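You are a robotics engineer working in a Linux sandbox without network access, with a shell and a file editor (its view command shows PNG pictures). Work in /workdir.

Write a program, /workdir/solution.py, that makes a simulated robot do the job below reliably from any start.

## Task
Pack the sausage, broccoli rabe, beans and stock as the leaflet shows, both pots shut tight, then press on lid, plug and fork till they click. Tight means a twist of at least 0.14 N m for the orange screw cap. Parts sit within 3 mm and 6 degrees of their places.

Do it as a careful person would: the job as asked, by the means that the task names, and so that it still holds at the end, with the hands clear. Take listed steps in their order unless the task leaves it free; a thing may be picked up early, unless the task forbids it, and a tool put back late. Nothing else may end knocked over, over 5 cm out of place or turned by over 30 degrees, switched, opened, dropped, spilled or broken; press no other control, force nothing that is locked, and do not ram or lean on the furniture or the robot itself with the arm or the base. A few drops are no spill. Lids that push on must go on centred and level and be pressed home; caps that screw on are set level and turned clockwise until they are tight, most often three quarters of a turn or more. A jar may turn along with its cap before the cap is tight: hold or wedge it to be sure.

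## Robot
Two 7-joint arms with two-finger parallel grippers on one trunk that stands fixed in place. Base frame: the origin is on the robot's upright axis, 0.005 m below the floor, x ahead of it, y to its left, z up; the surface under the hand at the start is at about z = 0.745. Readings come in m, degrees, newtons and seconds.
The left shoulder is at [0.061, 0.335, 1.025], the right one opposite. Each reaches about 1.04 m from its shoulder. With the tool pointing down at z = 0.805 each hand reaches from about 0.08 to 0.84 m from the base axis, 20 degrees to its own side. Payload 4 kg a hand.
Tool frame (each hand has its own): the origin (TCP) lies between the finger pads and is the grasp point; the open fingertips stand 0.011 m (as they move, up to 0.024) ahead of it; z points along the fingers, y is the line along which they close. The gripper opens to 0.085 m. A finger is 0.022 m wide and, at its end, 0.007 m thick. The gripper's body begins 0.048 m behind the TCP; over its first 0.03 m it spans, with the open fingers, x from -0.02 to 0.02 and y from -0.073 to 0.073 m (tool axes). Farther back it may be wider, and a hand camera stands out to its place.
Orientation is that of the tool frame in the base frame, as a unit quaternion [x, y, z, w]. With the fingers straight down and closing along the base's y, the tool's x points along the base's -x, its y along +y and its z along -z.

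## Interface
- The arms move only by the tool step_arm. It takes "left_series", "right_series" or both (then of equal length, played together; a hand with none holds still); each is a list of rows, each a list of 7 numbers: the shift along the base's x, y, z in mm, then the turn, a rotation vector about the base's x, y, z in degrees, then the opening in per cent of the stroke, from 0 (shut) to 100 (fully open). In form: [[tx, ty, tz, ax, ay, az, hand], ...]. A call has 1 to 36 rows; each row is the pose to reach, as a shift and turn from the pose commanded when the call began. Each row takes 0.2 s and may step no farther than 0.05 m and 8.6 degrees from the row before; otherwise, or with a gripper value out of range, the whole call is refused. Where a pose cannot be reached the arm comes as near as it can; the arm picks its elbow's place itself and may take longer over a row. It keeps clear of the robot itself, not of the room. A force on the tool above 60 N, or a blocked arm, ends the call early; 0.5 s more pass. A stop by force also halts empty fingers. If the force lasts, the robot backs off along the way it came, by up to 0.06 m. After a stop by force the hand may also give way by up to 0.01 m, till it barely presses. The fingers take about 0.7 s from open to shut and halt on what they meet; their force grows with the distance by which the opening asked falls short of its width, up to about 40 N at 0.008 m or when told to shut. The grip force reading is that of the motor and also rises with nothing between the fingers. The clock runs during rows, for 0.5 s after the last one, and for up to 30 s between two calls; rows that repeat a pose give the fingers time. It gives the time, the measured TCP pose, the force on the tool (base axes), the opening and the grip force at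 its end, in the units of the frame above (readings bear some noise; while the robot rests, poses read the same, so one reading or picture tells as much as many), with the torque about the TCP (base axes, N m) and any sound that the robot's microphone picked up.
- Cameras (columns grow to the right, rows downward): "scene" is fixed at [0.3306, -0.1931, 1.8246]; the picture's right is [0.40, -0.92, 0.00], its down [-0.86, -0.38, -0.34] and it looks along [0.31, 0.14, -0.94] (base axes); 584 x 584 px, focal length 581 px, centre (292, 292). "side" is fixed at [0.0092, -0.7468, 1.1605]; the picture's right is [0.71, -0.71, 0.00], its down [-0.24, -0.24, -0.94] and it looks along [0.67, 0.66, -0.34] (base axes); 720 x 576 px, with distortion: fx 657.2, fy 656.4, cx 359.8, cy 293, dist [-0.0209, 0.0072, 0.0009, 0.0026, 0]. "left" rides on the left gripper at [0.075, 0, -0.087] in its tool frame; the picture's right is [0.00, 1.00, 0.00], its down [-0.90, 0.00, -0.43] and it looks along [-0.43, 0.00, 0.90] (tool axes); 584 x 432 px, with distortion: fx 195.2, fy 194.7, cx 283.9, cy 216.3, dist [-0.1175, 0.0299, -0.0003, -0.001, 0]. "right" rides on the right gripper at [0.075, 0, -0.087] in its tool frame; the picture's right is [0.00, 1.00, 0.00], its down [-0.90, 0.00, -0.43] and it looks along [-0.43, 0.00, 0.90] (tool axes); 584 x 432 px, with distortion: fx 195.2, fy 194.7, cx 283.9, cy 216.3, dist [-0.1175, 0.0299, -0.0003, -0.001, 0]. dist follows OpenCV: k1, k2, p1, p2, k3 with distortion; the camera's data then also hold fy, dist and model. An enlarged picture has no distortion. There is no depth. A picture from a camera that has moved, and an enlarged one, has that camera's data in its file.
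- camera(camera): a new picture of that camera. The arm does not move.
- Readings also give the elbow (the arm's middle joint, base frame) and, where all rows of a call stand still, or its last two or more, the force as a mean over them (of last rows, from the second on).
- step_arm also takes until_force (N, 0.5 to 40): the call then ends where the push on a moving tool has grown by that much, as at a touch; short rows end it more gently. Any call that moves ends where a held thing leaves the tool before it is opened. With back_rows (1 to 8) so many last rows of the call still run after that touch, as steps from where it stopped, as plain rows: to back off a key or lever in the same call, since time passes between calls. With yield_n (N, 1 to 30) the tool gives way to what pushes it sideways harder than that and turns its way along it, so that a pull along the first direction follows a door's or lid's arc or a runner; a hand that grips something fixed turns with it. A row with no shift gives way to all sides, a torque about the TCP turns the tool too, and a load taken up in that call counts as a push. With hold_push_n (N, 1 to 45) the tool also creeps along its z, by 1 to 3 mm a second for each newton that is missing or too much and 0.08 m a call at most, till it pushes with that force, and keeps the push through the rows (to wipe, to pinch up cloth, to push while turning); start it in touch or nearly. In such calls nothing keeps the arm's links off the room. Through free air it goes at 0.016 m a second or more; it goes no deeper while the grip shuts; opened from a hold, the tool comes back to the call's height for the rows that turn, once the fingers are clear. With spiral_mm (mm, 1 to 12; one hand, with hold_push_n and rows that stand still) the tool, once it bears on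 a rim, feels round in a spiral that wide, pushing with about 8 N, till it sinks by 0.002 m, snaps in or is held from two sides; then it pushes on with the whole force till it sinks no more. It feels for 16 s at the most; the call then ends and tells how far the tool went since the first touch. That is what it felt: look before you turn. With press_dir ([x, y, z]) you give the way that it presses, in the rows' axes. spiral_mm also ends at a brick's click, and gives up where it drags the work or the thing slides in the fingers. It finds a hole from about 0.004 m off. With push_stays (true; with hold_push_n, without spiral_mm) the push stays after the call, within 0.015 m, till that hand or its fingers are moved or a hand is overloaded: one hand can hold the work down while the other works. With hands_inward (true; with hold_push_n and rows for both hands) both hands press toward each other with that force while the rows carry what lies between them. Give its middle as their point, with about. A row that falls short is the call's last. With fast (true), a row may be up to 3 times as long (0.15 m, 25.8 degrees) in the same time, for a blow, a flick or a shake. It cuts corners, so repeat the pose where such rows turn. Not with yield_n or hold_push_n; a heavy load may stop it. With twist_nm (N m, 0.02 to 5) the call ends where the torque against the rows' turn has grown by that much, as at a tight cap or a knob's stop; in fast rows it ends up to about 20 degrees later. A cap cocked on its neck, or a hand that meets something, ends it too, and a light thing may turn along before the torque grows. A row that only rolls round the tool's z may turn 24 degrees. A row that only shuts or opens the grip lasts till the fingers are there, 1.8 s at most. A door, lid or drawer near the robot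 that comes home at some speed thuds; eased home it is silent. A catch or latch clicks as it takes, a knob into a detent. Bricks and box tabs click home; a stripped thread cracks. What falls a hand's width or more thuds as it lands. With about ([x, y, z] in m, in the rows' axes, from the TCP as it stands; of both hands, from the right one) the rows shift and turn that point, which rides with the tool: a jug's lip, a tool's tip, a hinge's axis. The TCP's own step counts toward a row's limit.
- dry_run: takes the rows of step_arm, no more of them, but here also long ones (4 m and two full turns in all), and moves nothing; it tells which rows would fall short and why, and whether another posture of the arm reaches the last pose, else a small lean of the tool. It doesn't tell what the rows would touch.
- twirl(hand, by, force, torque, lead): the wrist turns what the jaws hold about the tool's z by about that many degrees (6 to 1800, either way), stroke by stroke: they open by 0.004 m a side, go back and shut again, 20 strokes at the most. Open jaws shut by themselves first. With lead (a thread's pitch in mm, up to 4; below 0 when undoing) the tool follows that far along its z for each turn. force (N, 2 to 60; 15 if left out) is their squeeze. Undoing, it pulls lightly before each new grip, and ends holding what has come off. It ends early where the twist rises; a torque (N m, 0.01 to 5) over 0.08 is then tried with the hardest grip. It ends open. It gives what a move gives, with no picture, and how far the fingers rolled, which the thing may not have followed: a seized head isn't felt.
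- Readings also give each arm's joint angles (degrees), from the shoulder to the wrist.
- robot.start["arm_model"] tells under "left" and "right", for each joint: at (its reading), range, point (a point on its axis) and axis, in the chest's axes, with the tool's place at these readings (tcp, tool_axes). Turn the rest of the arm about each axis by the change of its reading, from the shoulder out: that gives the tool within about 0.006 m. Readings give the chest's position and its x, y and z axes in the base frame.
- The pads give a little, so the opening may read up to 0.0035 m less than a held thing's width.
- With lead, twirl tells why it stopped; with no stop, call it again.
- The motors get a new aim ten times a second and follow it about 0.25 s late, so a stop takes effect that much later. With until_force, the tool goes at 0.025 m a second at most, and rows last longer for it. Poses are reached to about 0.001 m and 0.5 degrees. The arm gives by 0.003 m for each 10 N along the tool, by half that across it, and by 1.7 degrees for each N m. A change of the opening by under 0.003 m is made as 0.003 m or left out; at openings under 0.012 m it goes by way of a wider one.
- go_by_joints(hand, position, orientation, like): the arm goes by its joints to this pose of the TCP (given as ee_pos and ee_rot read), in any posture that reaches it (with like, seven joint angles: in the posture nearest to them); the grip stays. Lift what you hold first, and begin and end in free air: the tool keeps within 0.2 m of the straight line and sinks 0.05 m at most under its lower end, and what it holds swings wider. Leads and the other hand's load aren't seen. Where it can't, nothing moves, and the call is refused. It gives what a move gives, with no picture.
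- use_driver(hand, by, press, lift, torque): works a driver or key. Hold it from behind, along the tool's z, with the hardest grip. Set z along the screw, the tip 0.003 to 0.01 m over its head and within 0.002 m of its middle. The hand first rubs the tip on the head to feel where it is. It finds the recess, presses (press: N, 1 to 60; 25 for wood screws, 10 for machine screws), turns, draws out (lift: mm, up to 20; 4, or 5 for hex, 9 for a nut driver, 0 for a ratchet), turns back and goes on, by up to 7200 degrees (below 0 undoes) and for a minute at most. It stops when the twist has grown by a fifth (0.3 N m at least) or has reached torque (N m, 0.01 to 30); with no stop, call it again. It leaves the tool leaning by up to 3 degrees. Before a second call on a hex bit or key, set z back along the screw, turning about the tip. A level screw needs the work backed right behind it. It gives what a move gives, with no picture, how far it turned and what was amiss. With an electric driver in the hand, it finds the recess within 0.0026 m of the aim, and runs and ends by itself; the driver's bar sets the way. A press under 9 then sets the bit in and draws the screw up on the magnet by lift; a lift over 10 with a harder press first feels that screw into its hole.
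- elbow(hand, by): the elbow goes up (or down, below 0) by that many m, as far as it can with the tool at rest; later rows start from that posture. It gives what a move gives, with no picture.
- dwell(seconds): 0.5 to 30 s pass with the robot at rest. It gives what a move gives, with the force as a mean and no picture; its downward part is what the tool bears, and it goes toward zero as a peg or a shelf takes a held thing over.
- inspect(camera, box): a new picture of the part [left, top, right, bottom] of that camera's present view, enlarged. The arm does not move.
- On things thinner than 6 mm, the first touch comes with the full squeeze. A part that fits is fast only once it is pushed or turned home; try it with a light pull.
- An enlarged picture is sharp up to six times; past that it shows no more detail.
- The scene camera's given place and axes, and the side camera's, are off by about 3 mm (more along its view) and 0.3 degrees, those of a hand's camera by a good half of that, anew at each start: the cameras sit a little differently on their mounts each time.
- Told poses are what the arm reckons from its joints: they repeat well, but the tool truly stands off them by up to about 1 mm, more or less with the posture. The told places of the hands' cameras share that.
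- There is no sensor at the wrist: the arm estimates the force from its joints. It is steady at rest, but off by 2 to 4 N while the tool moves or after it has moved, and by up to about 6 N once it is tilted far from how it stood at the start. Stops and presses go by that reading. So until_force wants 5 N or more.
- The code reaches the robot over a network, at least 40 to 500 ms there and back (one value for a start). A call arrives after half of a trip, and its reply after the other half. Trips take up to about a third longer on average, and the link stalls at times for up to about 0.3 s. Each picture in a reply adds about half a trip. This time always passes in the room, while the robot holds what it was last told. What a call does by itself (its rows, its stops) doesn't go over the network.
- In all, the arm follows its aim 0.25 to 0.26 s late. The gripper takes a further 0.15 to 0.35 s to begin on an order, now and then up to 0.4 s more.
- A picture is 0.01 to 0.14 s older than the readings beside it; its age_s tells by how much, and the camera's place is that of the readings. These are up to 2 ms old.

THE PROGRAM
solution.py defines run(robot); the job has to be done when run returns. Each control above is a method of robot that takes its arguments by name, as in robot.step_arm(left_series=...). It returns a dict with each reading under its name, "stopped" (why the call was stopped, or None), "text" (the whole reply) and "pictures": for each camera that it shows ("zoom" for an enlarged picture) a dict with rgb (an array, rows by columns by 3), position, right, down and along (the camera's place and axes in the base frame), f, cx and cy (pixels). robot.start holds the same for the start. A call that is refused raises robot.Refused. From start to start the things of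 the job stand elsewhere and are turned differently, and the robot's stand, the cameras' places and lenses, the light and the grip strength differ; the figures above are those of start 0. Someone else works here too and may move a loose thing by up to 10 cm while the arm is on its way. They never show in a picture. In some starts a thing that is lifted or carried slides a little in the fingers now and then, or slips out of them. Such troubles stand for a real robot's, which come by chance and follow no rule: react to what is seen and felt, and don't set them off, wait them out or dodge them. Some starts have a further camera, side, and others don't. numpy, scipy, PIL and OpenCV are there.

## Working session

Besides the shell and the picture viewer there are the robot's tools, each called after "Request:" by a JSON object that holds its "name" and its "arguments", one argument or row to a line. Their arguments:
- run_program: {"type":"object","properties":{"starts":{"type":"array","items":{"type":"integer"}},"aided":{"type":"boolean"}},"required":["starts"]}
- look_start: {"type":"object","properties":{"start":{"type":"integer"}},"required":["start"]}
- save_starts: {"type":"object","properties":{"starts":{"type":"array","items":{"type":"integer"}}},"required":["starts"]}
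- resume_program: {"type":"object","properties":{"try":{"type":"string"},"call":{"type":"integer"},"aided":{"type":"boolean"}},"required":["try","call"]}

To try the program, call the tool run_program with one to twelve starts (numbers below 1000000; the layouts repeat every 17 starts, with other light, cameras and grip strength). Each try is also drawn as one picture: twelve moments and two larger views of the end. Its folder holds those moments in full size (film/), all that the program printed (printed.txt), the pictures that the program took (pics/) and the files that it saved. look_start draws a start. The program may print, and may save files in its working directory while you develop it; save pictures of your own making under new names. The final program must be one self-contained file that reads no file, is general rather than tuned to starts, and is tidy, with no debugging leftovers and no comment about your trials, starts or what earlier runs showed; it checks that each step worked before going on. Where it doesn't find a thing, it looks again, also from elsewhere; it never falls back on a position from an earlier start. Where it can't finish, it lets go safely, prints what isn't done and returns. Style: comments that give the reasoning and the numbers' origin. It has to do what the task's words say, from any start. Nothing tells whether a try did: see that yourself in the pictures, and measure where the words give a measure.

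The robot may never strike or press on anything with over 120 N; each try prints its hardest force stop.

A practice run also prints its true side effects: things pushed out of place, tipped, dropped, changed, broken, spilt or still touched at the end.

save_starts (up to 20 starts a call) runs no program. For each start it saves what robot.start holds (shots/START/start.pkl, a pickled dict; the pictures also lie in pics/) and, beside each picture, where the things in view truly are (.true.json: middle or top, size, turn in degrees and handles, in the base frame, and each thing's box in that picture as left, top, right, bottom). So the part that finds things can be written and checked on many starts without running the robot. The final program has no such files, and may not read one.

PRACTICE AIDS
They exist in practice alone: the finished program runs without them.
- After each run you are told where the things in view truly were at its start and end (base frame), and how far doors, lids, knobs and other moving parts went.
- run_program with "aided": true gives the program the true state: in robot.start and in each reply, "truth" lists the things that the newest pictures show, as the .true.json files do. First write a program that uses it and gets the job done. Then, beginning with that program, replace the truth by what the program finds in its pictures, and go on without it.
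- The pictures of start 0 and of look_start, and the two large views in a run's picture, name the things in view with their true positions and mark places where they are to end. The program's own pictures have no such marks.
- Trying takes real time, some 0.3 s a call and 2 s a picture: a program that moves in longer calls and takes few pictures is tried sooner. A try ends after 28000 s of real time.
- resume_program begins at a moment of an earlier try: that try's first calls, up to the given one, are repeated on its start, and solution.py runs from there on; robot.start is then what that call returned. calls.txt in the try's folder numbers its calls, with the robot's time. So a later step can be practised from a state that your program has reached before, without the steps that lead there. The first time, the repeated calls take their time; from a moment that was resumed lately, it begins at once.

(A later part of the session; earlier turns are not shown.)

Request:
{"name": "run_program", "arguments": {
  "starts": [0,1,3,5,6,7,9,11,14,16],
  "aided": true
}}

```text
start 0: the program ran to its end; ended at 606 s after 331 calls; force stops 0; side effects: none; picture: runs/030_start0/film.png
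truly, at the start (base frame, m): supper box middle [0.692, -0.08, 0.773], turned -100.0 degrees; divider middle [0.549, 0.041, 0.773], turned -12.0 degrees; divider middle [0.588, 0.033, 0.773], turned -12.0 degrees; browned sausage middle [0.505, -0.4, 0.758], turned 122.0 degrees; broccoli rabe bundle middle [0.789, -0.318, 0.763], turned -110.0 degrees; browned sausage middle [0.48, -0.261, 0.758], turned -158.0 degrees; broccoli rabe bundle middle [0.576, -0.307, 0.771], turned -67.0 degrees; browned sausage middle [0.76, -0.256, 0.77], turned 173.0 degrees; broccoli rabe bundle middle [0.764, -0.436, 0.764], turned 152.0 degrees; white bean pot middle [0.534, -0.101, 0.763], turned -109.0 degrees; chicken stock pot middle [0.49, -0.181, 0.767], turned -43.0 degrees; green pot lid middle [0.497, -0.307, 0.753], turned -100.0 degrees; orange screw cap middle [0.45, -0.377, 0.753], turned -98.0 degrees; box lid middle [0.778, 0.177, 0.762], turned -10.0 degrees; vent plug middle [0.489, 0.036, 0.755], turned -122.0 degrees; travel fork middle [0.555, 0.33, 0.752], turned -86.0 degrees
truly, at the end (base frame, m): supper box middle [0.69, -0.08, 0.773], turned -100.0 degrees; divider middle [0.694, -0.065, 0.772], turned -100.0 degrees; divider middle [0.681, -0.132, 0.772], turned -100.0 degrees; browned sausage middle [0.65, 0.0, 0.762], turned -101.0 degrees; broccoli rabe bundle middle [0.689, -0.092, 0.763], turned 77.0 degrees; browned sausage middle [0.757, -0.021, 0.762], turned -101.0 degrees; broccoli rabe bundle middle [0.632, -0.088, 0.763], turned -33.0 degrees; browned sausage middle [0.704, -0.01, 0.762], turned -100.0 degrees; broccoli rabe bundle middle [0.764, -0.436, 0.764], turned 152.0 degrees; white bean pot middle [0.534, -0.101, 0.763],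 turned -109.0 degrees; chicken stock pot middle [0.49, -0.181, 0.767], turned -43.0 degrees; green pot lid middle [0.497, -0.307, 0.753], turned -100.0 degrees; orange screw cap middle [0.45, -0.377, 0.753], turned -98.0 degrees; box lid middle [0.778, 0.177, 0.762], turned -10.0 degrees; vent plug middle [0.489, 0.036, 0.755], turned -122.0 degrees; travel fork middle [0.555, 0.33, 0.752], turned -86.0 degrees

start 1: the program ran to its end; ended at 856 s after 462 calls; force stops 0; side effects: none; picture: runs/030_start1/film.png
truly, at the start (base frame, m): supper box middle [0.746, 0.083, 0.759], turned -91.0 degrees; divider middle [0.537, 0.128, 0.759], turned -2.0 degrees; divider middle [0.577, 0.127, 0.759], turned -2.0 degrees; browned sausage middle [0.654, -0.27, 0.755], turned -96.0 degrees; broccoli rabe bundle middle [0.596, -0.172, 0.749], turned 77.0 degrees; browned sausage middle [0.564, -0.273, 0.743], turned -178.0 degrees; broccoli rabe bundle middle [0.72, -0.081, 0.75], turned -173.0 degrees; browned sausage middle [0.851, -0.291, 0.743], turned -107.0 degrees; broccoli rabe bundle middle [0.716, -0.158, 0.757], turned 133.0 degrees; white bean pot middle [0.502, -0.001, 0.749], turned -179.0 degrees; chicken stock pot middle [0.562, -0.085, 0.753], turned -176.0 degrees; green pot lid middle [0.557, -0.204, 0.738], turned 174.0 degrees; orange screw cap middle [0.5, -0.13, 0.738], turned -91.0 degrees; box lid middle [0.695, 0.334, 0.748], turned -2.0 degrees; vent plug middle [0.47, 0.277, 0.739], turned -117.0 degrees; travel fork middle [0.502, 0.394, 0.737], turned -87.0 degrees
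truly, at the end (base frame, m): supper box middle [0.746, 0.084, 0.759], turned -91.0 degrees; divider middle [0.746, 0.031, 0.758], turned 89.0 degrees; divider middle [0.746, 0.098, 0.758], turned 89.0 degrees; browned sausage middle [0.691, 0.155, 0.748], turned -91.0 degrees; broccoli rabe bundle middle [0.745, 0.065, 0.749], turned 121.0 degrees; browned sausage middle [0.746, 0.152, 0.747], turned 89.0 degrees; broccoli rabe bundle middle [0.691, 0.065, 0.749], turned 152.0 degrees; browned sausage middle [0.803, 0.152, 0.748], turned -91.0 degrees; broccoli rabe bundle middle [0.774, -0.15, 0.757], turned -29.0 degrees; white bean pot middle [0.501, -0.001, 0.749], turned -179.0 degrees; chicken stock pot middle [0.562, -0.085, 0.753], turned -176.0 degrees; green pot lid middle [0.557, -0.204, 0.738], turned 174.0 degrees; orange screw cap middle [0.5, -0.13, 0.738], turned -91.0 degrees; box lid middle [0.695, 0.334, 0.748], turned -2.0 degrees; vent plug middle [0.47, 0.277, 0.739], turned -117.0 degrees; travel fork middle [0.502, 0.394, 0.737], turned -87.0 degrees

start 3: the program ran to its end; ended at 2354 s after 873 calls; force stops 0; side effects: none; picture: runs/030_start3/film.png
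truly, at the start (base frame, m): supper box middle [0.607, 0.002, 0.773], turned -94.0 degrees; divider middle [0.419, 0.044, 0.773], turned -9.0 degrees; divider middle [0.459, 0.038, 0.773], turned -9.0 degrees; browned sausage middle [0.405, -0.342, 0.758], turned 127.0 degrees; broccoli rabe bundle middle [0.406, -0.199, 0.763], turned 54.0 degrees; browned sausage middle [0.545, -0.193, 0.77], turned 150.0 degrees; broccoli rabe bundle middle [0.707, -0.29, 0.759], turned -146.0 degrees; browned sausage middle [0.627, -0.255, 0.77], turned -90.0 degrees; broccoli rabe bundle middle [0.485, -0.291, 0.771], turned -90.0 degrees; white bean pot middle [0.35, -0.102, 0.763], turned 7.0 degrees; chicken stock pot middle [0.458, -0.101, 0.767], turned 158.0 degrees; green pot lid middle [0.361, -0.183, 0.753], turned -110.0 degrees; orange screw cap middle [0.391, -0.382, 0.753], turned -115.0 degrees; box lid middle [0.557, 0.281, 0.762], turned 89.0 degrees; vent plug middle [0.38, 0.38, 0.755], turned 131.0 degrees; travel fork middle [0.387, 0.281, 0.752], turned 80.0 degrees
truly, at the end (base frame, m): supper box middle [0.607, 0.002, 0.773], turned -94.0 degrees; divider middle [0.608, 0.017, 0.772], turned 86.0 degrees; divider middle [0.603, -0.051, 0.772], turned -94.0 degrees; browned sausage middle [0.405, -0.342, 0.758], turned 127.0 degrees; broccoli rabe bundle middle [0.605, -0.018, 0.763], turned 102.0 degrees; browned sausage middle [0.545, -0.193, 0.77], turned 150.0 degrees; broccoli rabe bundle middle [0.656, -0.019, 0.763], turned 89.0 degrees; browned sausage middle [0.628, -0.249, 0.77], turned -91.0 degrees; broccoli rabe bundle middle [0.552, -0.013, 0.763], turned -51.0 degrees; white bean pot middle [0.35, -0.102, 0.763], turned 7.0 degrees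; chicken stock pot middle [0.458, -0.101, 0.767], turned 158.0 degrees; green pot lid middle [0.36, -0.183, 0.753], turned -110.0 degrees; orange screw cap middle [0.391, -0.382, 0.753], turned -115.0 degrees; box lid middle [0.557, 0.281, 0.762], turned 89.0 degrees; vent plug middle [0.38, 0.38, 0.755], turned 131.0 degrees; travel fork middle [0.387, 0.281, 0.752], turned 80.0 degrees

start 5: the program ran to its end; ended at 602 s after 287 calls; force stops 0; side effects: none; picture: runs/030_start5/film.png
truly, at the start (base frame, m): supper box middle [0.711, 0.108, 0.759], turned -82.0 degrees; divider middle [0.536, 0.086, 0.759], turned -6.0 degrees; divider middle [0.576, 0.081, 0.759], turned -6.0 degrees; browned sausage middle [0.744, -0.259, 0.756], turned 141.0 degrees; broccoli rabe bundle middle [0.493, -0.12, 0.745], turned 143.0 degrees; browned sausage middle [0.913, -0.228, 0.75], turned 154.0 degrees; broccoli rabe bundle middle [0.566, -0.333, 0.745], turned -104.0 degrees; browned sausage middle [0.759, -0.121, 0.756], turned 111.0 degrees; broccoli rabe bundle middle [0.612, -0.173, 0.745], turned 100.0 degrees; white bean pot middle [0.455, 0.134, 0.749], turned -96.0 degrees; chicken stock pot middle [0.545, -0.256, 0.753], turned -2.0 degrees; green pot lid middle [0.608, -0.102, 0.739], turned -180.0 degrees; orange screw cap middle [0.645, -0.245, 0.739], turned 106.0 degrees; box lid middle [0.639, 0.397, 0.748], turned 180.0 degrees; vent plug middle [0.409, 0.387, 0.741], turned 59.0 degrees; travel fork middle [0.466, 0.352, 0.738], turned -87.0 degrees
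truly, at the end (base frame, m): supper box middle [0.708, 0.107, 0.759], turned -82.0 degrees; divider middle [0.715, 0.054, 0.758], turned 97.0 degrees; divider middle [0.706, 0.121, 0.758], turned 98.0 degrees; browned sausage middle [0.645, 0.169, 0.748], turned -82.0 degrees; broccoli rabe bundle middle [0.656, 0.081, 0.749], turned 147.0 degrees; browned sausage middle [0.753, 0.182, 0.748], turned 97.0 degrees; broccoli rabe bundle middle [0.763, 0.094, 0.749], turned -37.0 degrees; browned sausage middle [0.698, 0.176, 0.748], turned 98.0 degrees; broccoli rabe bundle middle [0.711, 0.088, 0.749], turned 98.0 degrees; white bean pot middle [0.455, 0.134, 0.749], turned -96.0 degrees; chicken stock pot middle [0.545, -0.256, 0.753], turned -2.0 degrees; green pot lid middle [0.608, -0.102, 0.739], turned -180.0 degrees; orange screw cap middle [0.645, -0.245, 0.739], turned 106.0 degrees; box lid middle [0.639, 0.397, 0.748], turned 180.0 degrees; vent plug middle [0.409, 0.387, 0.741], turned 59.0 degrees; travel fork middle [0.466, 0.352, 0.738], turned -87.0 degrees
Not done: bean pot, stock pot, green lid, orange cap, box lid, plug, fork

start 6: the program ran to its end; ended at 573 s after 346 calls; force stops 0; side effects: none; picture: runs/030_start6/film.png
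truly, at the start (base frame, m): supper box middle [0.573, 0.218, 0.77], turned -70.0 degrees; divider middle [0.37, 0.197, 0.77], turned 15.0 degrees; divider middle [0.408, 0.207, 0.77], turned 15.0 degrees; browned sausage middle [0.518, -0.197, 0.754], turned 125.0 degrees; broccoli rabe bundle middle [0.488, -0.121, 0.756], turned 151.0 degrees; browned sausage middle [0.58, -0.108, 0.766], turned -118.0 degrees; broccoli rabe bundle middle [0.388, -0.079, 0.756], turned 11.0 degrees; browned sausage middle [0.766, -0.066, 0.754], turned -103.0 degrees; broccoli rabe bundle middle [0.615, -0.195, 0.768], turned 19.0 degrees; white bean pot middle [0.448, 0.076, 0.76], turned 174.0 degrees; chicken stock pot middle [0.386, 0.003, 0.764], turned -76.0 degrees; green pot lid middle [0.375, -0.161, 0.749], turned 60.0 degrees; orange screw cap middle [0.476, -0.22, 0.749], turned -78.0 degrees; box lid middle [0.45, 0.481, 0.759], turned 18.0 degrees; vent plug middle [0.286, 0.243, 0.751], turned 115.0 degrees; travel fork middle [0.272, 0.409, 0.748], turned 105.0 degrees
truly, at the end (base frame, m): supper box middle [0.575, 0.218, 0.77], turned -70.0 degrees; divider middle [0.594, 0.169, 0.769], turned 110.0 degrees; divider middle [0.571, 0.233, 0.769], turned 110.0 degrees; browned sausage middle [0.603, 0.302, 0.758], turned 109.0 degrees; broccoli rabe bundle middle [0.53, 0.183, 0.76], turned 171.0 degrees; browned sausage middle [0.551, 0.283, 0.758], turned 111.0 degrees; broccoli rabe bundle middle [0.58, 0.199, 0.76], turned 27.0 degrees; browned sausage middle [0.501, 0.266, 0.758], turned -69.0 degrees; broccoli rabe bundle middle [0.633, 0.217, 0.76], turned 41.0 degrees; white bean pot middle [0.448, 0.076, 0.76], turned 174.0 degrees; chicken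 stock pot middle [0.386, 0.003, 0.764], turned -76.0 degrees; green pot lid middle [0.375, -0.161, 0.749], turned 60.0 degrees; orange screw cap middle [0.476, -0.22, 0.749], turned -78.0 degrees; box lid middle [0.45, 0.481, 0.759], turned 18.0 degrees; vent plug middle [0.286, 0.243, 0.751], turned 115.0 degrees; travel fork middle [0.272, 0.409, 0.748], turned 105.0 degrees
Not done: bean pot, stock pot, green lid, orange cap, box lid, plug, fork

start 7: the program ran to its end; ended at 691 s after 390 calls; force stops 0; side effects: none; picture: runs/030_start7/film.png
truly, at the start (base frame, m): supper box middle [0.664, 0.083, 0.768], turned -96.0 degrees; divider middle [0.471, 0.076, 0.768], turned 9.0 degrees; divider middle [0.511, 0.082, 0.768], turned 9.0 degrees; browned sausage middle [0.552, -0.162, 0.765], turned 79.0 degrees; broccoli rabe bundle middle [0.657, -0.23, 0.766], turned 72.0 degrees; browned sausage middle [0.64, -0.13, 0.765], turned -163.0 degrees; broccoli rabe bundle middle [0.367, -0.281, 0.754], turned 30.0 degrees; browned sausage middle [0.723, -0.223, 0.765], turned 82.0 degrees; broccoli rabe bundle middle [0.789, -0.261, 0.754], turned 177.0 degrees; white bean pot middle [0.472, -0.07, 0.758], turned 2.0 degrees; chicken stock pot middle [0.391, -0.157, 0.762], turned -109.0 degrees; green pot lid middle [0.472, -0.162, 0.748], turned -96.0 degrees; orange screw cap middle [0.393, -0.324, 0.748], turned -138.0 degrees; box lid middle [0.658, 0.323, 0.757], turned -6.0 degrees; vent plug middle [0.404, 0.013, 0.75], turned 159.0 degrees; travel fork middle [0.566, 0.466, 0.747], turned 1.0 degrees
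truly, at the end (base frame, m): supper box middle [0.664, 0.082, 0.768], turned -96.0 degrees; divider middle [0.658, 0.03, 0.767], turned 84.0 degrees; divider middle [0.665, 0.097, 0.767], turned 84.0 degrees; browned sausage middle [0.67, 0.151, 0.757], turned 84.0 degrees; broccoli rabe bundle middle [0.715, 0.058, 0.758], turned -89.0 degrees; browned sausage middle [0.726, 0.146, 0.757], turned -96.0 degrees; broccoli rabe bundle middle [0.608, 0.069, 0.758], turned 100.0 degrees; browned sausage middle [0.617, 0.158, 0.757], turned 84.0 degrees; broccoli rabe bundle middle [0.661, 0.064, 0.758], turned -127.0 degrees; white bean pot middle [0.472, -0.07, 0.758], turned 2.0 degrees; chicken stock pot middle [0.391, -0.157, 0.762], turned -109.0 degrees; green pot lid middle [0.472, -0.162, 0.748], turned -96.0 degrees; orange screw cap middle [0.393, -0.324, 0.748], turned -138.0 degrees; box lid middle [0.658, 0.323, 0.757], turned -6.0 degrees; vent plug middle [0.404, 0.013, 0.75], turned 159.0 degrees; travel fork middle [0.566, 0.466, 0.747], turned 1.0 degrees
Not done: bean pot, stock pot, green lid, orange cap, box lid, plug, fork

start 9: the program ran to its end; ended at 702 s after 413 calls; force stops 0; side effects: none; picture: runs/030_start9/film.png
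truly, at the start (base frame, m): supper box middle [0.579, 0.136, 0.763], turned -85.0 degrees; divider middle [0.36, 0.184, 0.763], turned 1.0 degrees; divider middle [0.4, 0.184, 0.763], turned 1.0 degrees; browned sausage middle [0.499, -0.127, 0.76], turned -117.0 degrees; broccoli rabe bundle middle [0.371, -0.101, 0.749], turned 158.0 degrees; browned sausage middle [0.599, -0.264, 0.755], turned -91.0 degrees; broccoli rabe bundle middle [0.412, -0.258, 0.749], turned 111.0 degrees; browned sausage middle [0.746, -0.191, 0.748], turned 59.0 degrees; broccoli rabe bundle middle [0.677, -0.054, 0.761], turned -66.0 degrees; white bean pot middle [0.421, 0.041, 0.753], turned 4.0 degrees; chicken stock pot middle [0.323, 0.022, 0.757], turned -16.0 degrees; green pot lid middle [0.396, -0.144, 0.743], turned 146.0 degrees; orange screw cap middle [0.354, -0.048, 0.743], turned 139.0 degrees; box lid middle [0.542, 0.4, 0.752], turned 8.0 degrees; vent plug middle [0.313, 0.152, 0.745], turned 24.0 degrees; travel fork middle [0.338, 0.416, 0.742], turned -76.0 degrees
truly, at the end (base frame, m): supper box middle [0.581, 0.132, 0.763], turned -84.0 degrees; divider middle [0.586, 0.08, 0.762], turned 96.0 degrees; divider middle [0.58, 0.147, 0.762], turned 96.0 degrees; browned sausage middle [0.573, 0.202, 0.752], turned -85.0 degrees; broccoli rabe bundle middle [0.587, 0.113, 0.753], turned -146.0 degrees; browned sausage middle [0.52, 0.194, 0.752], turned -84.0 degrees; broccoli rabe bundle middle [0.438, -0.132, 0.749], turned 42.0 degrees; browned sausage middle [0.629, 0.207, 0.752], turned 96.0 degrees; broccoli rabe bundle middle [0.529, 0.109, 0.753], turned -42.0 degrees; white bean pot middle [0.421, 0.041, 0.753], turned 4.0 degrees; chicken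 stock pot middle [0.323, 0.022, 0.757], turned -16.0 degrees; green pot lid middle [0.391, -0.146, 0.743], turned 146.0 degrees; orange screw cap middle [0.354, -0.048, 0.743], turned 139.0 degrees; box lid middle [0.542, 0.4, 0.752], turned 8.0 degrees; vent plug middle [0.313, 0.152, 0.745], turned 24.0 degrees; travel fork middle [0.338, 0.416, 0.742], turned -76.0 degrees

start 11: the program ran to its end; ended at 840 s after 435 calls; force stops 0; side effects: none; picture: runs/030_start11/film.png
truly, at the start (base frame, m): supper box middle [0.677, 0.146, 0.773], turned -80.0 degrees; divider middle [0.479, 0.139, 0.773], turned -9.0 degrees; divider middle [0.518, 0.133, 0.773], turned -9.0 degrees; browned sausage middle [0.698, -0.083, 0.769], turned -96.0 degrees; broccoli rabe bundle middle [0.593, -0.247, 0.759], turned -152.0 degrees; browned sausage middle [0.556, -0.097, 0.757], turned -148.0 degrees; broccoli rabe bundle middle [0.677, -0.18, 0.771], turned -66.0 degrees; browned sausage middle [0.878, -0.149, 0.757], turned 74.0 degrees; broccoli rabe bundle middle [0.505, -0.256, 0.759], turned 100.0 degrees; white bean pot middle [0.512, -0.03, 0.763], turned 20.0 degrees; chicken stock pot middle [0.461, -0.121, 0.767], turned 124.0 degrees; green pot lid middle [0.547, -0.158, 0.752], turned -82.0 degrees; orange screw cap middle [0.554, -0.236, 0.752], turned -81.0 degrees; box lid middle [0.616, 0.438, 0.762], turned -70.0 degrees; vent plug middle [0.424, 0.078, 0.754], turned -34.0 degrees; travel fork middle [0.411, 0.437, 0.751], turned -84.0 degrees
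truly, at the end (base frame, m): supper box middle [0.675, 0.146, 0.773], turned -80.0 degrees; divider middle [0.685, 0.094, 0.772], turned 100.0 degrees; divider middle [0.673, 0.162, 0.772], turned 100.0 degrees; browned sausage middle [0.61, 0.205, 0.761], turned -80.0 degrees; broccoli rabe bundle middle [0.679, 0.127, 0.763], turned -174.0 degrees; browned sausage middle [0.664, 0.216, 0.761], turned 100.0 degrees; broccoli rabe bundle middle [0.624, 0.118, 0.763], turned -5.0 degrees; browned sausage middle [0.716, 0.225, 0.761], turned 100.0 degrees; broccoli rabe bundle middle [0.732, 0.137, 0.763], turned 141.0 degrees; white bean pot middle [0.512, -0.03, 0.763], turned 20.0 degrees; chicken stock pot middle [0.461, -0.121, 0.767], turned 124.0 degrees; green pot lid middle [0.547, -0.158, 0.752], turned -82.0 degrees; orange screw cap middle [0.558, -0.228, 0.752], turned -90.0 degrees; box lid middle [0.616, 0.438, 0.762], turned -70.0 degrees; vent plug middle [0.424, 0.078, 0.754], turned -34.0 degrees; travel fork middle [0.411, 0.437, 0.751], turned -84.0 degrees
Not done: bean pot, stock pot, green lid, orange cap, box lid, plug, fork

start 14: the program ran to its end; ended at 635 s after 358 calls; force stops 0; side effects: none; picture: runs/030_start14/film.png
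truly, at the start (base frame, m): supper box middle [0.741, -0.133, 0.767], turned -115.0 degrees; divider middle [0.563, -0.035, 0.767], turned -13.0 degrees; divider middle [0.602, -0.044, 0.767], turned -13.0 degrees; browned sausage middle [0.784, -0.409, 0.76], turned -14.0 degrees; broccoli rabe bundle middle [0.517, -0.426, 0.753], turned -146.0 degrees; browned sausage middle [0.515, -0.332, 0.752], turned 124.0 degrees; broccoli rabe bundle middle [0.413, -0.46, 0.753], turned 112.0 degrees; browned sausage middle [0.669, -0.49, 0.764], turned 18.0 degrees; broccoli rabe bundle middle [0.792, -0.539, 0.753], turned -44.0 degrees; white bean pot middle [0.544, -0.208, 0.757], turned -17.0 degrees; chicken stock pot middle [0.489, -0.137, 0.761], turned 166.0 degrees; green pot lid middle [0.496, -0.379, 0.747], turned -103.0 degrees; orange screw cap middle [0.413, -0.414, 0.747], turned -57.0 degrees; box lid middle [0.783, 0.149, 0.756], turned -10.0 degrees; vent plug middle [0.516, -0.014, 0.749], turned -17.0 degrees; travel fork middle [0.626, 0.277, 0.746], turned -118.0 degrees
truly, at the end (base frame, m): supper box middle [0.738, -0.133, 0.767], turned -115.0 degrees; divider middle [0.744, -0.12, 0.766], turned -115.0 degrees; divider middle [0.716, -0.182, 0.766], turned -115.0 degrees; browned sausage middle [0.817, -0.092, 0.756], turned -114.0 degrees; broccoli rabe bundle middle [0.681, -0.128, 0.757], turned -104.0 degrees; browned sausage middle [0.769, -0.07, 0.756], turned -115.0 degrees; broccoli rabe bundle middle [0.731, -0.15, 0.757], turned -168.0 degrees; browned sausage middle [0.717, -0.048, 0.756], turned 65.0 degrees; broccoli rabe bundle middle [0.78, -0.173, 0.757], turned -13.0 degrees; white bean pot middle [0.544, -0.208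, 0.757], turned -17.0 degrees; chicken stock pot middle [0.489, -0.137, 0.761], turned 166.0 degrees; green pot lid middle [0.496, -0.379, 0.747], turned -103.0 degrees; orange screw cap middle [0.413, -0.414, 0.747], turned -57.0 degrees; box lid middle [0.783, 0.149, 0.756], turned -10.0 degrees; vent plug middle [0.516, -0.014, 0.749], turned -17.0 degrees; travel fork middle [0.626, 0.277, 0.746], turned -118.0 degrees
Not done: bean pot, stock pot, green lid, orange cap, box lid, plug, fork

start 16: the program ran to its end; ended at 799 s after 347 calls; force stops 0; side effects: none; picture: runs/030_start16/film.png
truly, at the start (base frame, m): supper box middle [0.653, 0.156, 0.765], turned -61.0 degrees; divider middle [0.464, 0.127, 0.765], turned 11.0 degrees; divider middle [0.503, 0.135, 0.765], turned 11.0 degrees; browned sausage middle [0.729, -0.241, 0.749], turned -164.0 degrees; broccoli rabe bundle middle [0.569, -0.151, 0.751], turned 154.0 degrees; browned sausage middle [0.689, -0.049, 0.761], turned 119.0 degrees; broccoli rabe bundle middle [0.676, -0.188, 0.763], turned -96.0 degrees; browned sausage middle [0.774, -0.018, 0.761], turned 162.0 degrees; broccoli rabe bundle middle [0.858, -0.086, 0.751], turned -149.0 degrees; white bean pot middle [0.523, -0.027, 0.755], turned -15.0 degrees; chicken stock pot middle [0.424, 0.058, 0.759], turned 87.0 degrees; green pot lid middle [0.482, -0.167, 0.744], turned 3.0 degrees; orange screw cap middle [0.579, -0.251, 0.744], turned 108.0 degrees; box lid middle [0.569, 0.446, 0.754], turned 17.0 degrees; vent plug middle [0.402, 0.204, 0.747], turned -102.0 degrees; travel fork middle [0.347, 0.5, 0.743], turned -71.0 degrees
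truly, at the end (base frame, m): supper box middle [0.653, 0.157, 0.765], turned -61.0 degrees; divider middle [0.679, 0.11, 0.764], turned 119.0 degrees; divider middle [0.646, 0.171, 0.764], turned 119.0 degrees; browned sausage middle [0.573, 0.193, 0.754], turned -61.0 degrees; broccoli rabe bundle middle [0.614, 0.115, 0.755], turned -177.0 degrees; browned sausage middle [0.62, 0.218, 0.753], turned 119.0 degrees; broccoli rabe bundle middle [0.661, 0.144, 0.755], turned 75.0 degrees; browned sausage middle [0.668, 0.244, 0.753], turned 119.0 degrees; broccoli rabe bundle middle [0.858, -0.086, 0.751], turned -149.0 degrees; white bean pot middle [0.523, -0.027, 0.755], turned -15.0 degrees; chicken stock pot middle [0.424, 0.058, 0.759], turned 87.0 degrees; green pot lid middle [0.482, -0.167, 0.744], turned 3.0 degrees; orange screw cap middle [0.579, -0.251, 0.744], turned 108.0 degrees; box lid middle [0.569, 0.446, 0.754], turned 17.0 degrees; vent plug middle [0.402, 0.204, 0.747], turned -102.0 degrees; travel fork middle [0.347, 0.5, 0.743], turned -71.0 degrees
```

```bash
cd /workdir/dev && python sum.py 030
```

```text
0 (L0) div/r3=0.2. sau/r7 [192 DROP 15] k E:sau(z12 e1 t0/135).. sau/r23 [318 DROP 15] k E:sau(z5 e2 t0/45). E:bro(z6 e1 t18/32) bro/r1 [430 OFF]=1.0 DRAG E:bro(z5 e2 t0/0) bro/r4 ? E:bro(z1 e3 t0/18) bro/r4 [500 DROP 13] k E:Bro(z5 e3 t180/180) Bro/r34 HAND (562 reach) (563 reach) [563 left arm falls short] > Bro/r33 CRASH 964, in facing return max((fit([view], kind, pose @ turn(z=kind.period* way / ways), doubt, span) for way in range(ways)), key=clarity) ValueError: max() iterable argument is empty  605 cpu 51.1 HAND
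1 (L1) div/l5=0.1. sau/l13 [186 DROP 10] k E:sau(z13 e2 t0/69). sau/r15 > [319 DROP 14] k E:sau(z0 e2 t0/0).. bro/r7 (470 left the) [479 DROP 9] k E:Bro(z1 e2 t180/180) bro/r7 [536 jaws missed bro] E:bro(z1 e3 t0/19) bro/r7=1.5 DRAG E:bro(z4 e0 t0/0) bro/r15 ? E:bro(z5 e2 t17/32) bro/r23 (690 left the) >. Bro/r41 HAND (795 reach) (814 reach) [824 other hand missed bro] > Bro/r32 CRASH 964, in facing return max((fit([view], kind, pose @ turn(z=kind.period* way / ways), doubt, span) for way in range(ways)), key=clarity) ValueError: max() iterable argument is empty  856 cpu 85.32 HAND
3 (L3) div/r1=0.1. sau/l5 ? [179 sau lost]+ E:sau(z25 e13 t15/0) sau/r6 (247 left the) [249 jaws missed sau] E:sau(z12 e1 t5/0) sau/r6 [296 DROP 5] k [328 sau lost] E:sau(z41 e28 t47/0) sau/l6 [397 jaws missed sau] [426 sau lost]+ [479 SKIP] bro/r1 [507 OFF]=1.5 DRAG E:bro(z4 e1 t0/0) bro/r1 ? E:bro(z3 e1 t5/20) bro/r7 > [581 DROP 11] k E:bro(z11 e0 t0/0) bro/r1 [623 OFF]=1.2 DRAG E:bro(z4 e1 t0/0) bro/r3 [674 DROP 12] k E:Bro(z4 e2 t180/180) DRAG E:Bro(z5 e2 t180/180) DRAG E:Bro(z5 e2 t180/180) DRAG E:Bro(z5 e2 t180/180) DRAG E:Bro(z5 e2 t180/180) DRAG E:Bro(z5 e2 t180/180) DRAG E:Bro(z5 e2 t180/180) DRAG E:Bro(z5 e2 t180/180) DRAG E:Bro(z5 e2 t180/180) DRAG E:Bro(z5 e2 t180/180) DRAG E:Bro(z5 e2 t180/180) DRAG E:Bro(z5 e2 t180/180) DRAG E:Bro(z5 e2 t180/180) DRAG E:Bro(z5 e2 t180/180) DRAG E:Bro(z5 e2 t180/180) DRAG E:Bro(z5 e2 t180/180) DRAG E:Bro(z5 e2 t180/180) DRAG E:Bro(z5 e2 t180/180) DRAG E:Bro(z5 e2 t180/180) DRAG E:Bro(z5 e2 t180/180) DRAG E:Bro(z5 e2 t180/180) DRAG E:Bro(z5 e2 t180/180) DRAG E:Bro(z5 e2 t180/180) DRAG E:Bro(z5 e2 t180/180) DRAG E:Bro(z5 e2 t180/180) DRAG E:Bro(z5 e2 t180/180) DRAG E:Bro(z5 e2 t180/180) DRAG E:Bro(z5 e2 t180/180) DRAG E:Bro(z5 e2 t180/180) DRAG E:Bro(z5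 e2 t180/180) DRAG E:Bro(z5 e2 t180/180) Bro/r37 HAND (2310 reach) (2312 reach) [2312 left arm falls short] > Bro/l27 CRASH 964, in facing return max((fit([view], kind, pose @ turn(z=kind.period* way / ways), doubt, span) for way in range(ways)), key=clarity) ValueError: max() iterable argument is empty  2354 cpu 1193.54 HAND
5 (L5) div/l3=0.0... sau/r26 >. bro/l2 [448 OFF]=1.1 DRAG E:bro(z4 e2 t0/0). bro/r14=0.6 NOTDONE [601 JUDGE 16 bea sto gre ora box plu for]
6 (L6) div/l1=0.1. sau/l6 [169 DROP 11] k E:sau(z11 e1 t0/90).. sau/l15 [320 DROP 19] k E:sau(z4 e1 t0/90). bro/l0 [393 DROP 4] k E:bro(z0 e1 t0/0) bro/l0 [470 OFF]=1.2 DRAG E:bro(z4 e1 t0/0).. NOTDONE [572 JUDGE 16 bea sto gre ora box plu for]
7 (L7) div/l2=0.0. sau/l7=0.6 sau/r9 [208 sau lost] E:sau(z12 e1 t0/0) sau/r11 [254 DROP 6] k E:sau(z12 e1 t0/0).. E:bro(z11 e1 t0/0) bro/r2 [386 DROP 10] k E:BRO(z-0 e1 t90/97) bro/r2 [451 OFF]=1.4 DRAG E:bro(z4 e1 t0/0) bro/r5 (523 left the)=0.2 BRO/r15 > bro/l3 [627 DROP 6] k E:bro(z-0 e1 t0/0). NOTDONE [691 JUDGE 16 bea sto gre ora box plu for]
9 (L9) div/l2=0.0. sau/l5 [173 DROP 11] k E:sau(z50 e1 t0/0). sau/r9=2.0.. bro/l0 [412 DROP 11] k E:BRO(z4 e1 t90/84) DRAG E:bro(z10 e1 t6/27) bro/l8 > bro/l0 [541 OFF]=1.6 bro/r1 [585 DROP 9] k E:Bro(z1 e1 t180/180). Bro/r19 HAND (668 reach) (669 reach) [669 left arm falls short] > Bro/r19 CRASH 964, in facing return max((fit([view], kind, pose @ turn(z=kind.period* way / ways), doubt, span) for way in range(ways)), key=clarity) ValueError: max() iterable argument is empty  702 cpu 66.0 HAND
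11 (L11) div/l2=0.1. sau/l6 [202 DROP 17] k E:sau(z12 e2 t13/141). sau/r14 [308 DROP 10] k E:sau(z38 e1 t38/38). sau/r26 > [440 DROP 15] k E:sau(z49 e1 t2/3). bro/l5 [548 DROP 5] k E:bro(z-0 e0 t0/0). bro/r10 [692 OFF]=1.1 DRAG E:bro(z4 e1 t0/0) bro/r9 >. NOTDONE [839 JUDGE 16 bea sto gre ora box plu for]
14 (L14) div/r3=0.1. sau/r9 [199 DROP 16] k E:sau(z5 e2 t3/83). sau/r11 [291 DROP 15] k E:sau(z27 e1 t37/39) sau/r15=1.1.. E:bro(z-0 e1 t0/0) bro/r2 [465 DROP 9] k E:bro(z11 e1 t0/0). bro/r2 [553 OFF]=1.1 DRAG E:bro(z4 e1 t0/0). NOTDONE [634 JUDGE 16 bea sto gre ora box plu for]
16 (L16) div/l2=0.1.... E:bro(z12 e2 t0/0). bro/r7 (446 left the) [460 DROP 20] k E:Bro(z4 e1 t180/180) Bro/l32 ? DRAG E:Bro(z4 e2 t180/180) Bro/l31 HAND (597 reach) (598 reach) [598 right arm falls short] > E:Bro(z4 e1 t180/180) DRAG E:Bro(z4 e2 t180/180) Bro/l29 HAND (752 reach) (753 reach) [753 right arm falls short] > Bro/l30 CRASH 964, in facing return max((fit([view], kind, pose @ turn(z=kind.period* way / ways), doubt, span) for way in range(ways)), key=clarity) ValueError: max() iterable argument is empty  798 cpu 107.2 HAND
```

```bash
cd /workdir && wc -l src/* && cat build.sh
```

```text
   129 src/10_geometry.py
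   286 src/20_parts.py
   244 src/30_arm.py
   147 src/40_view.py
   284 src/50_fit.py
   465 src/60_bench.py
   732 src/70_job.py
  2287 total
#!/bin/bash
cd /workdir
python - "$1" <<'P'
import glob,sys
s='\n\n\n'.join(open(f).read().strip('\n') for f in sorted(glob.glob('src/*.py')))+'\n'
if sys.argv[1]!='clean': s+='\n'+open('dev/spy.py').read()+open('dev/hooks.py').read()
if sys.argv[1]=='drop': s+=open('dev/drops.py').read()
open('solution.py','w').write(s);compile(s,'s','exec');print(s.count('\n'),'lines')
P
python -m pyflakes solution.py 2>/dev/null | head
```

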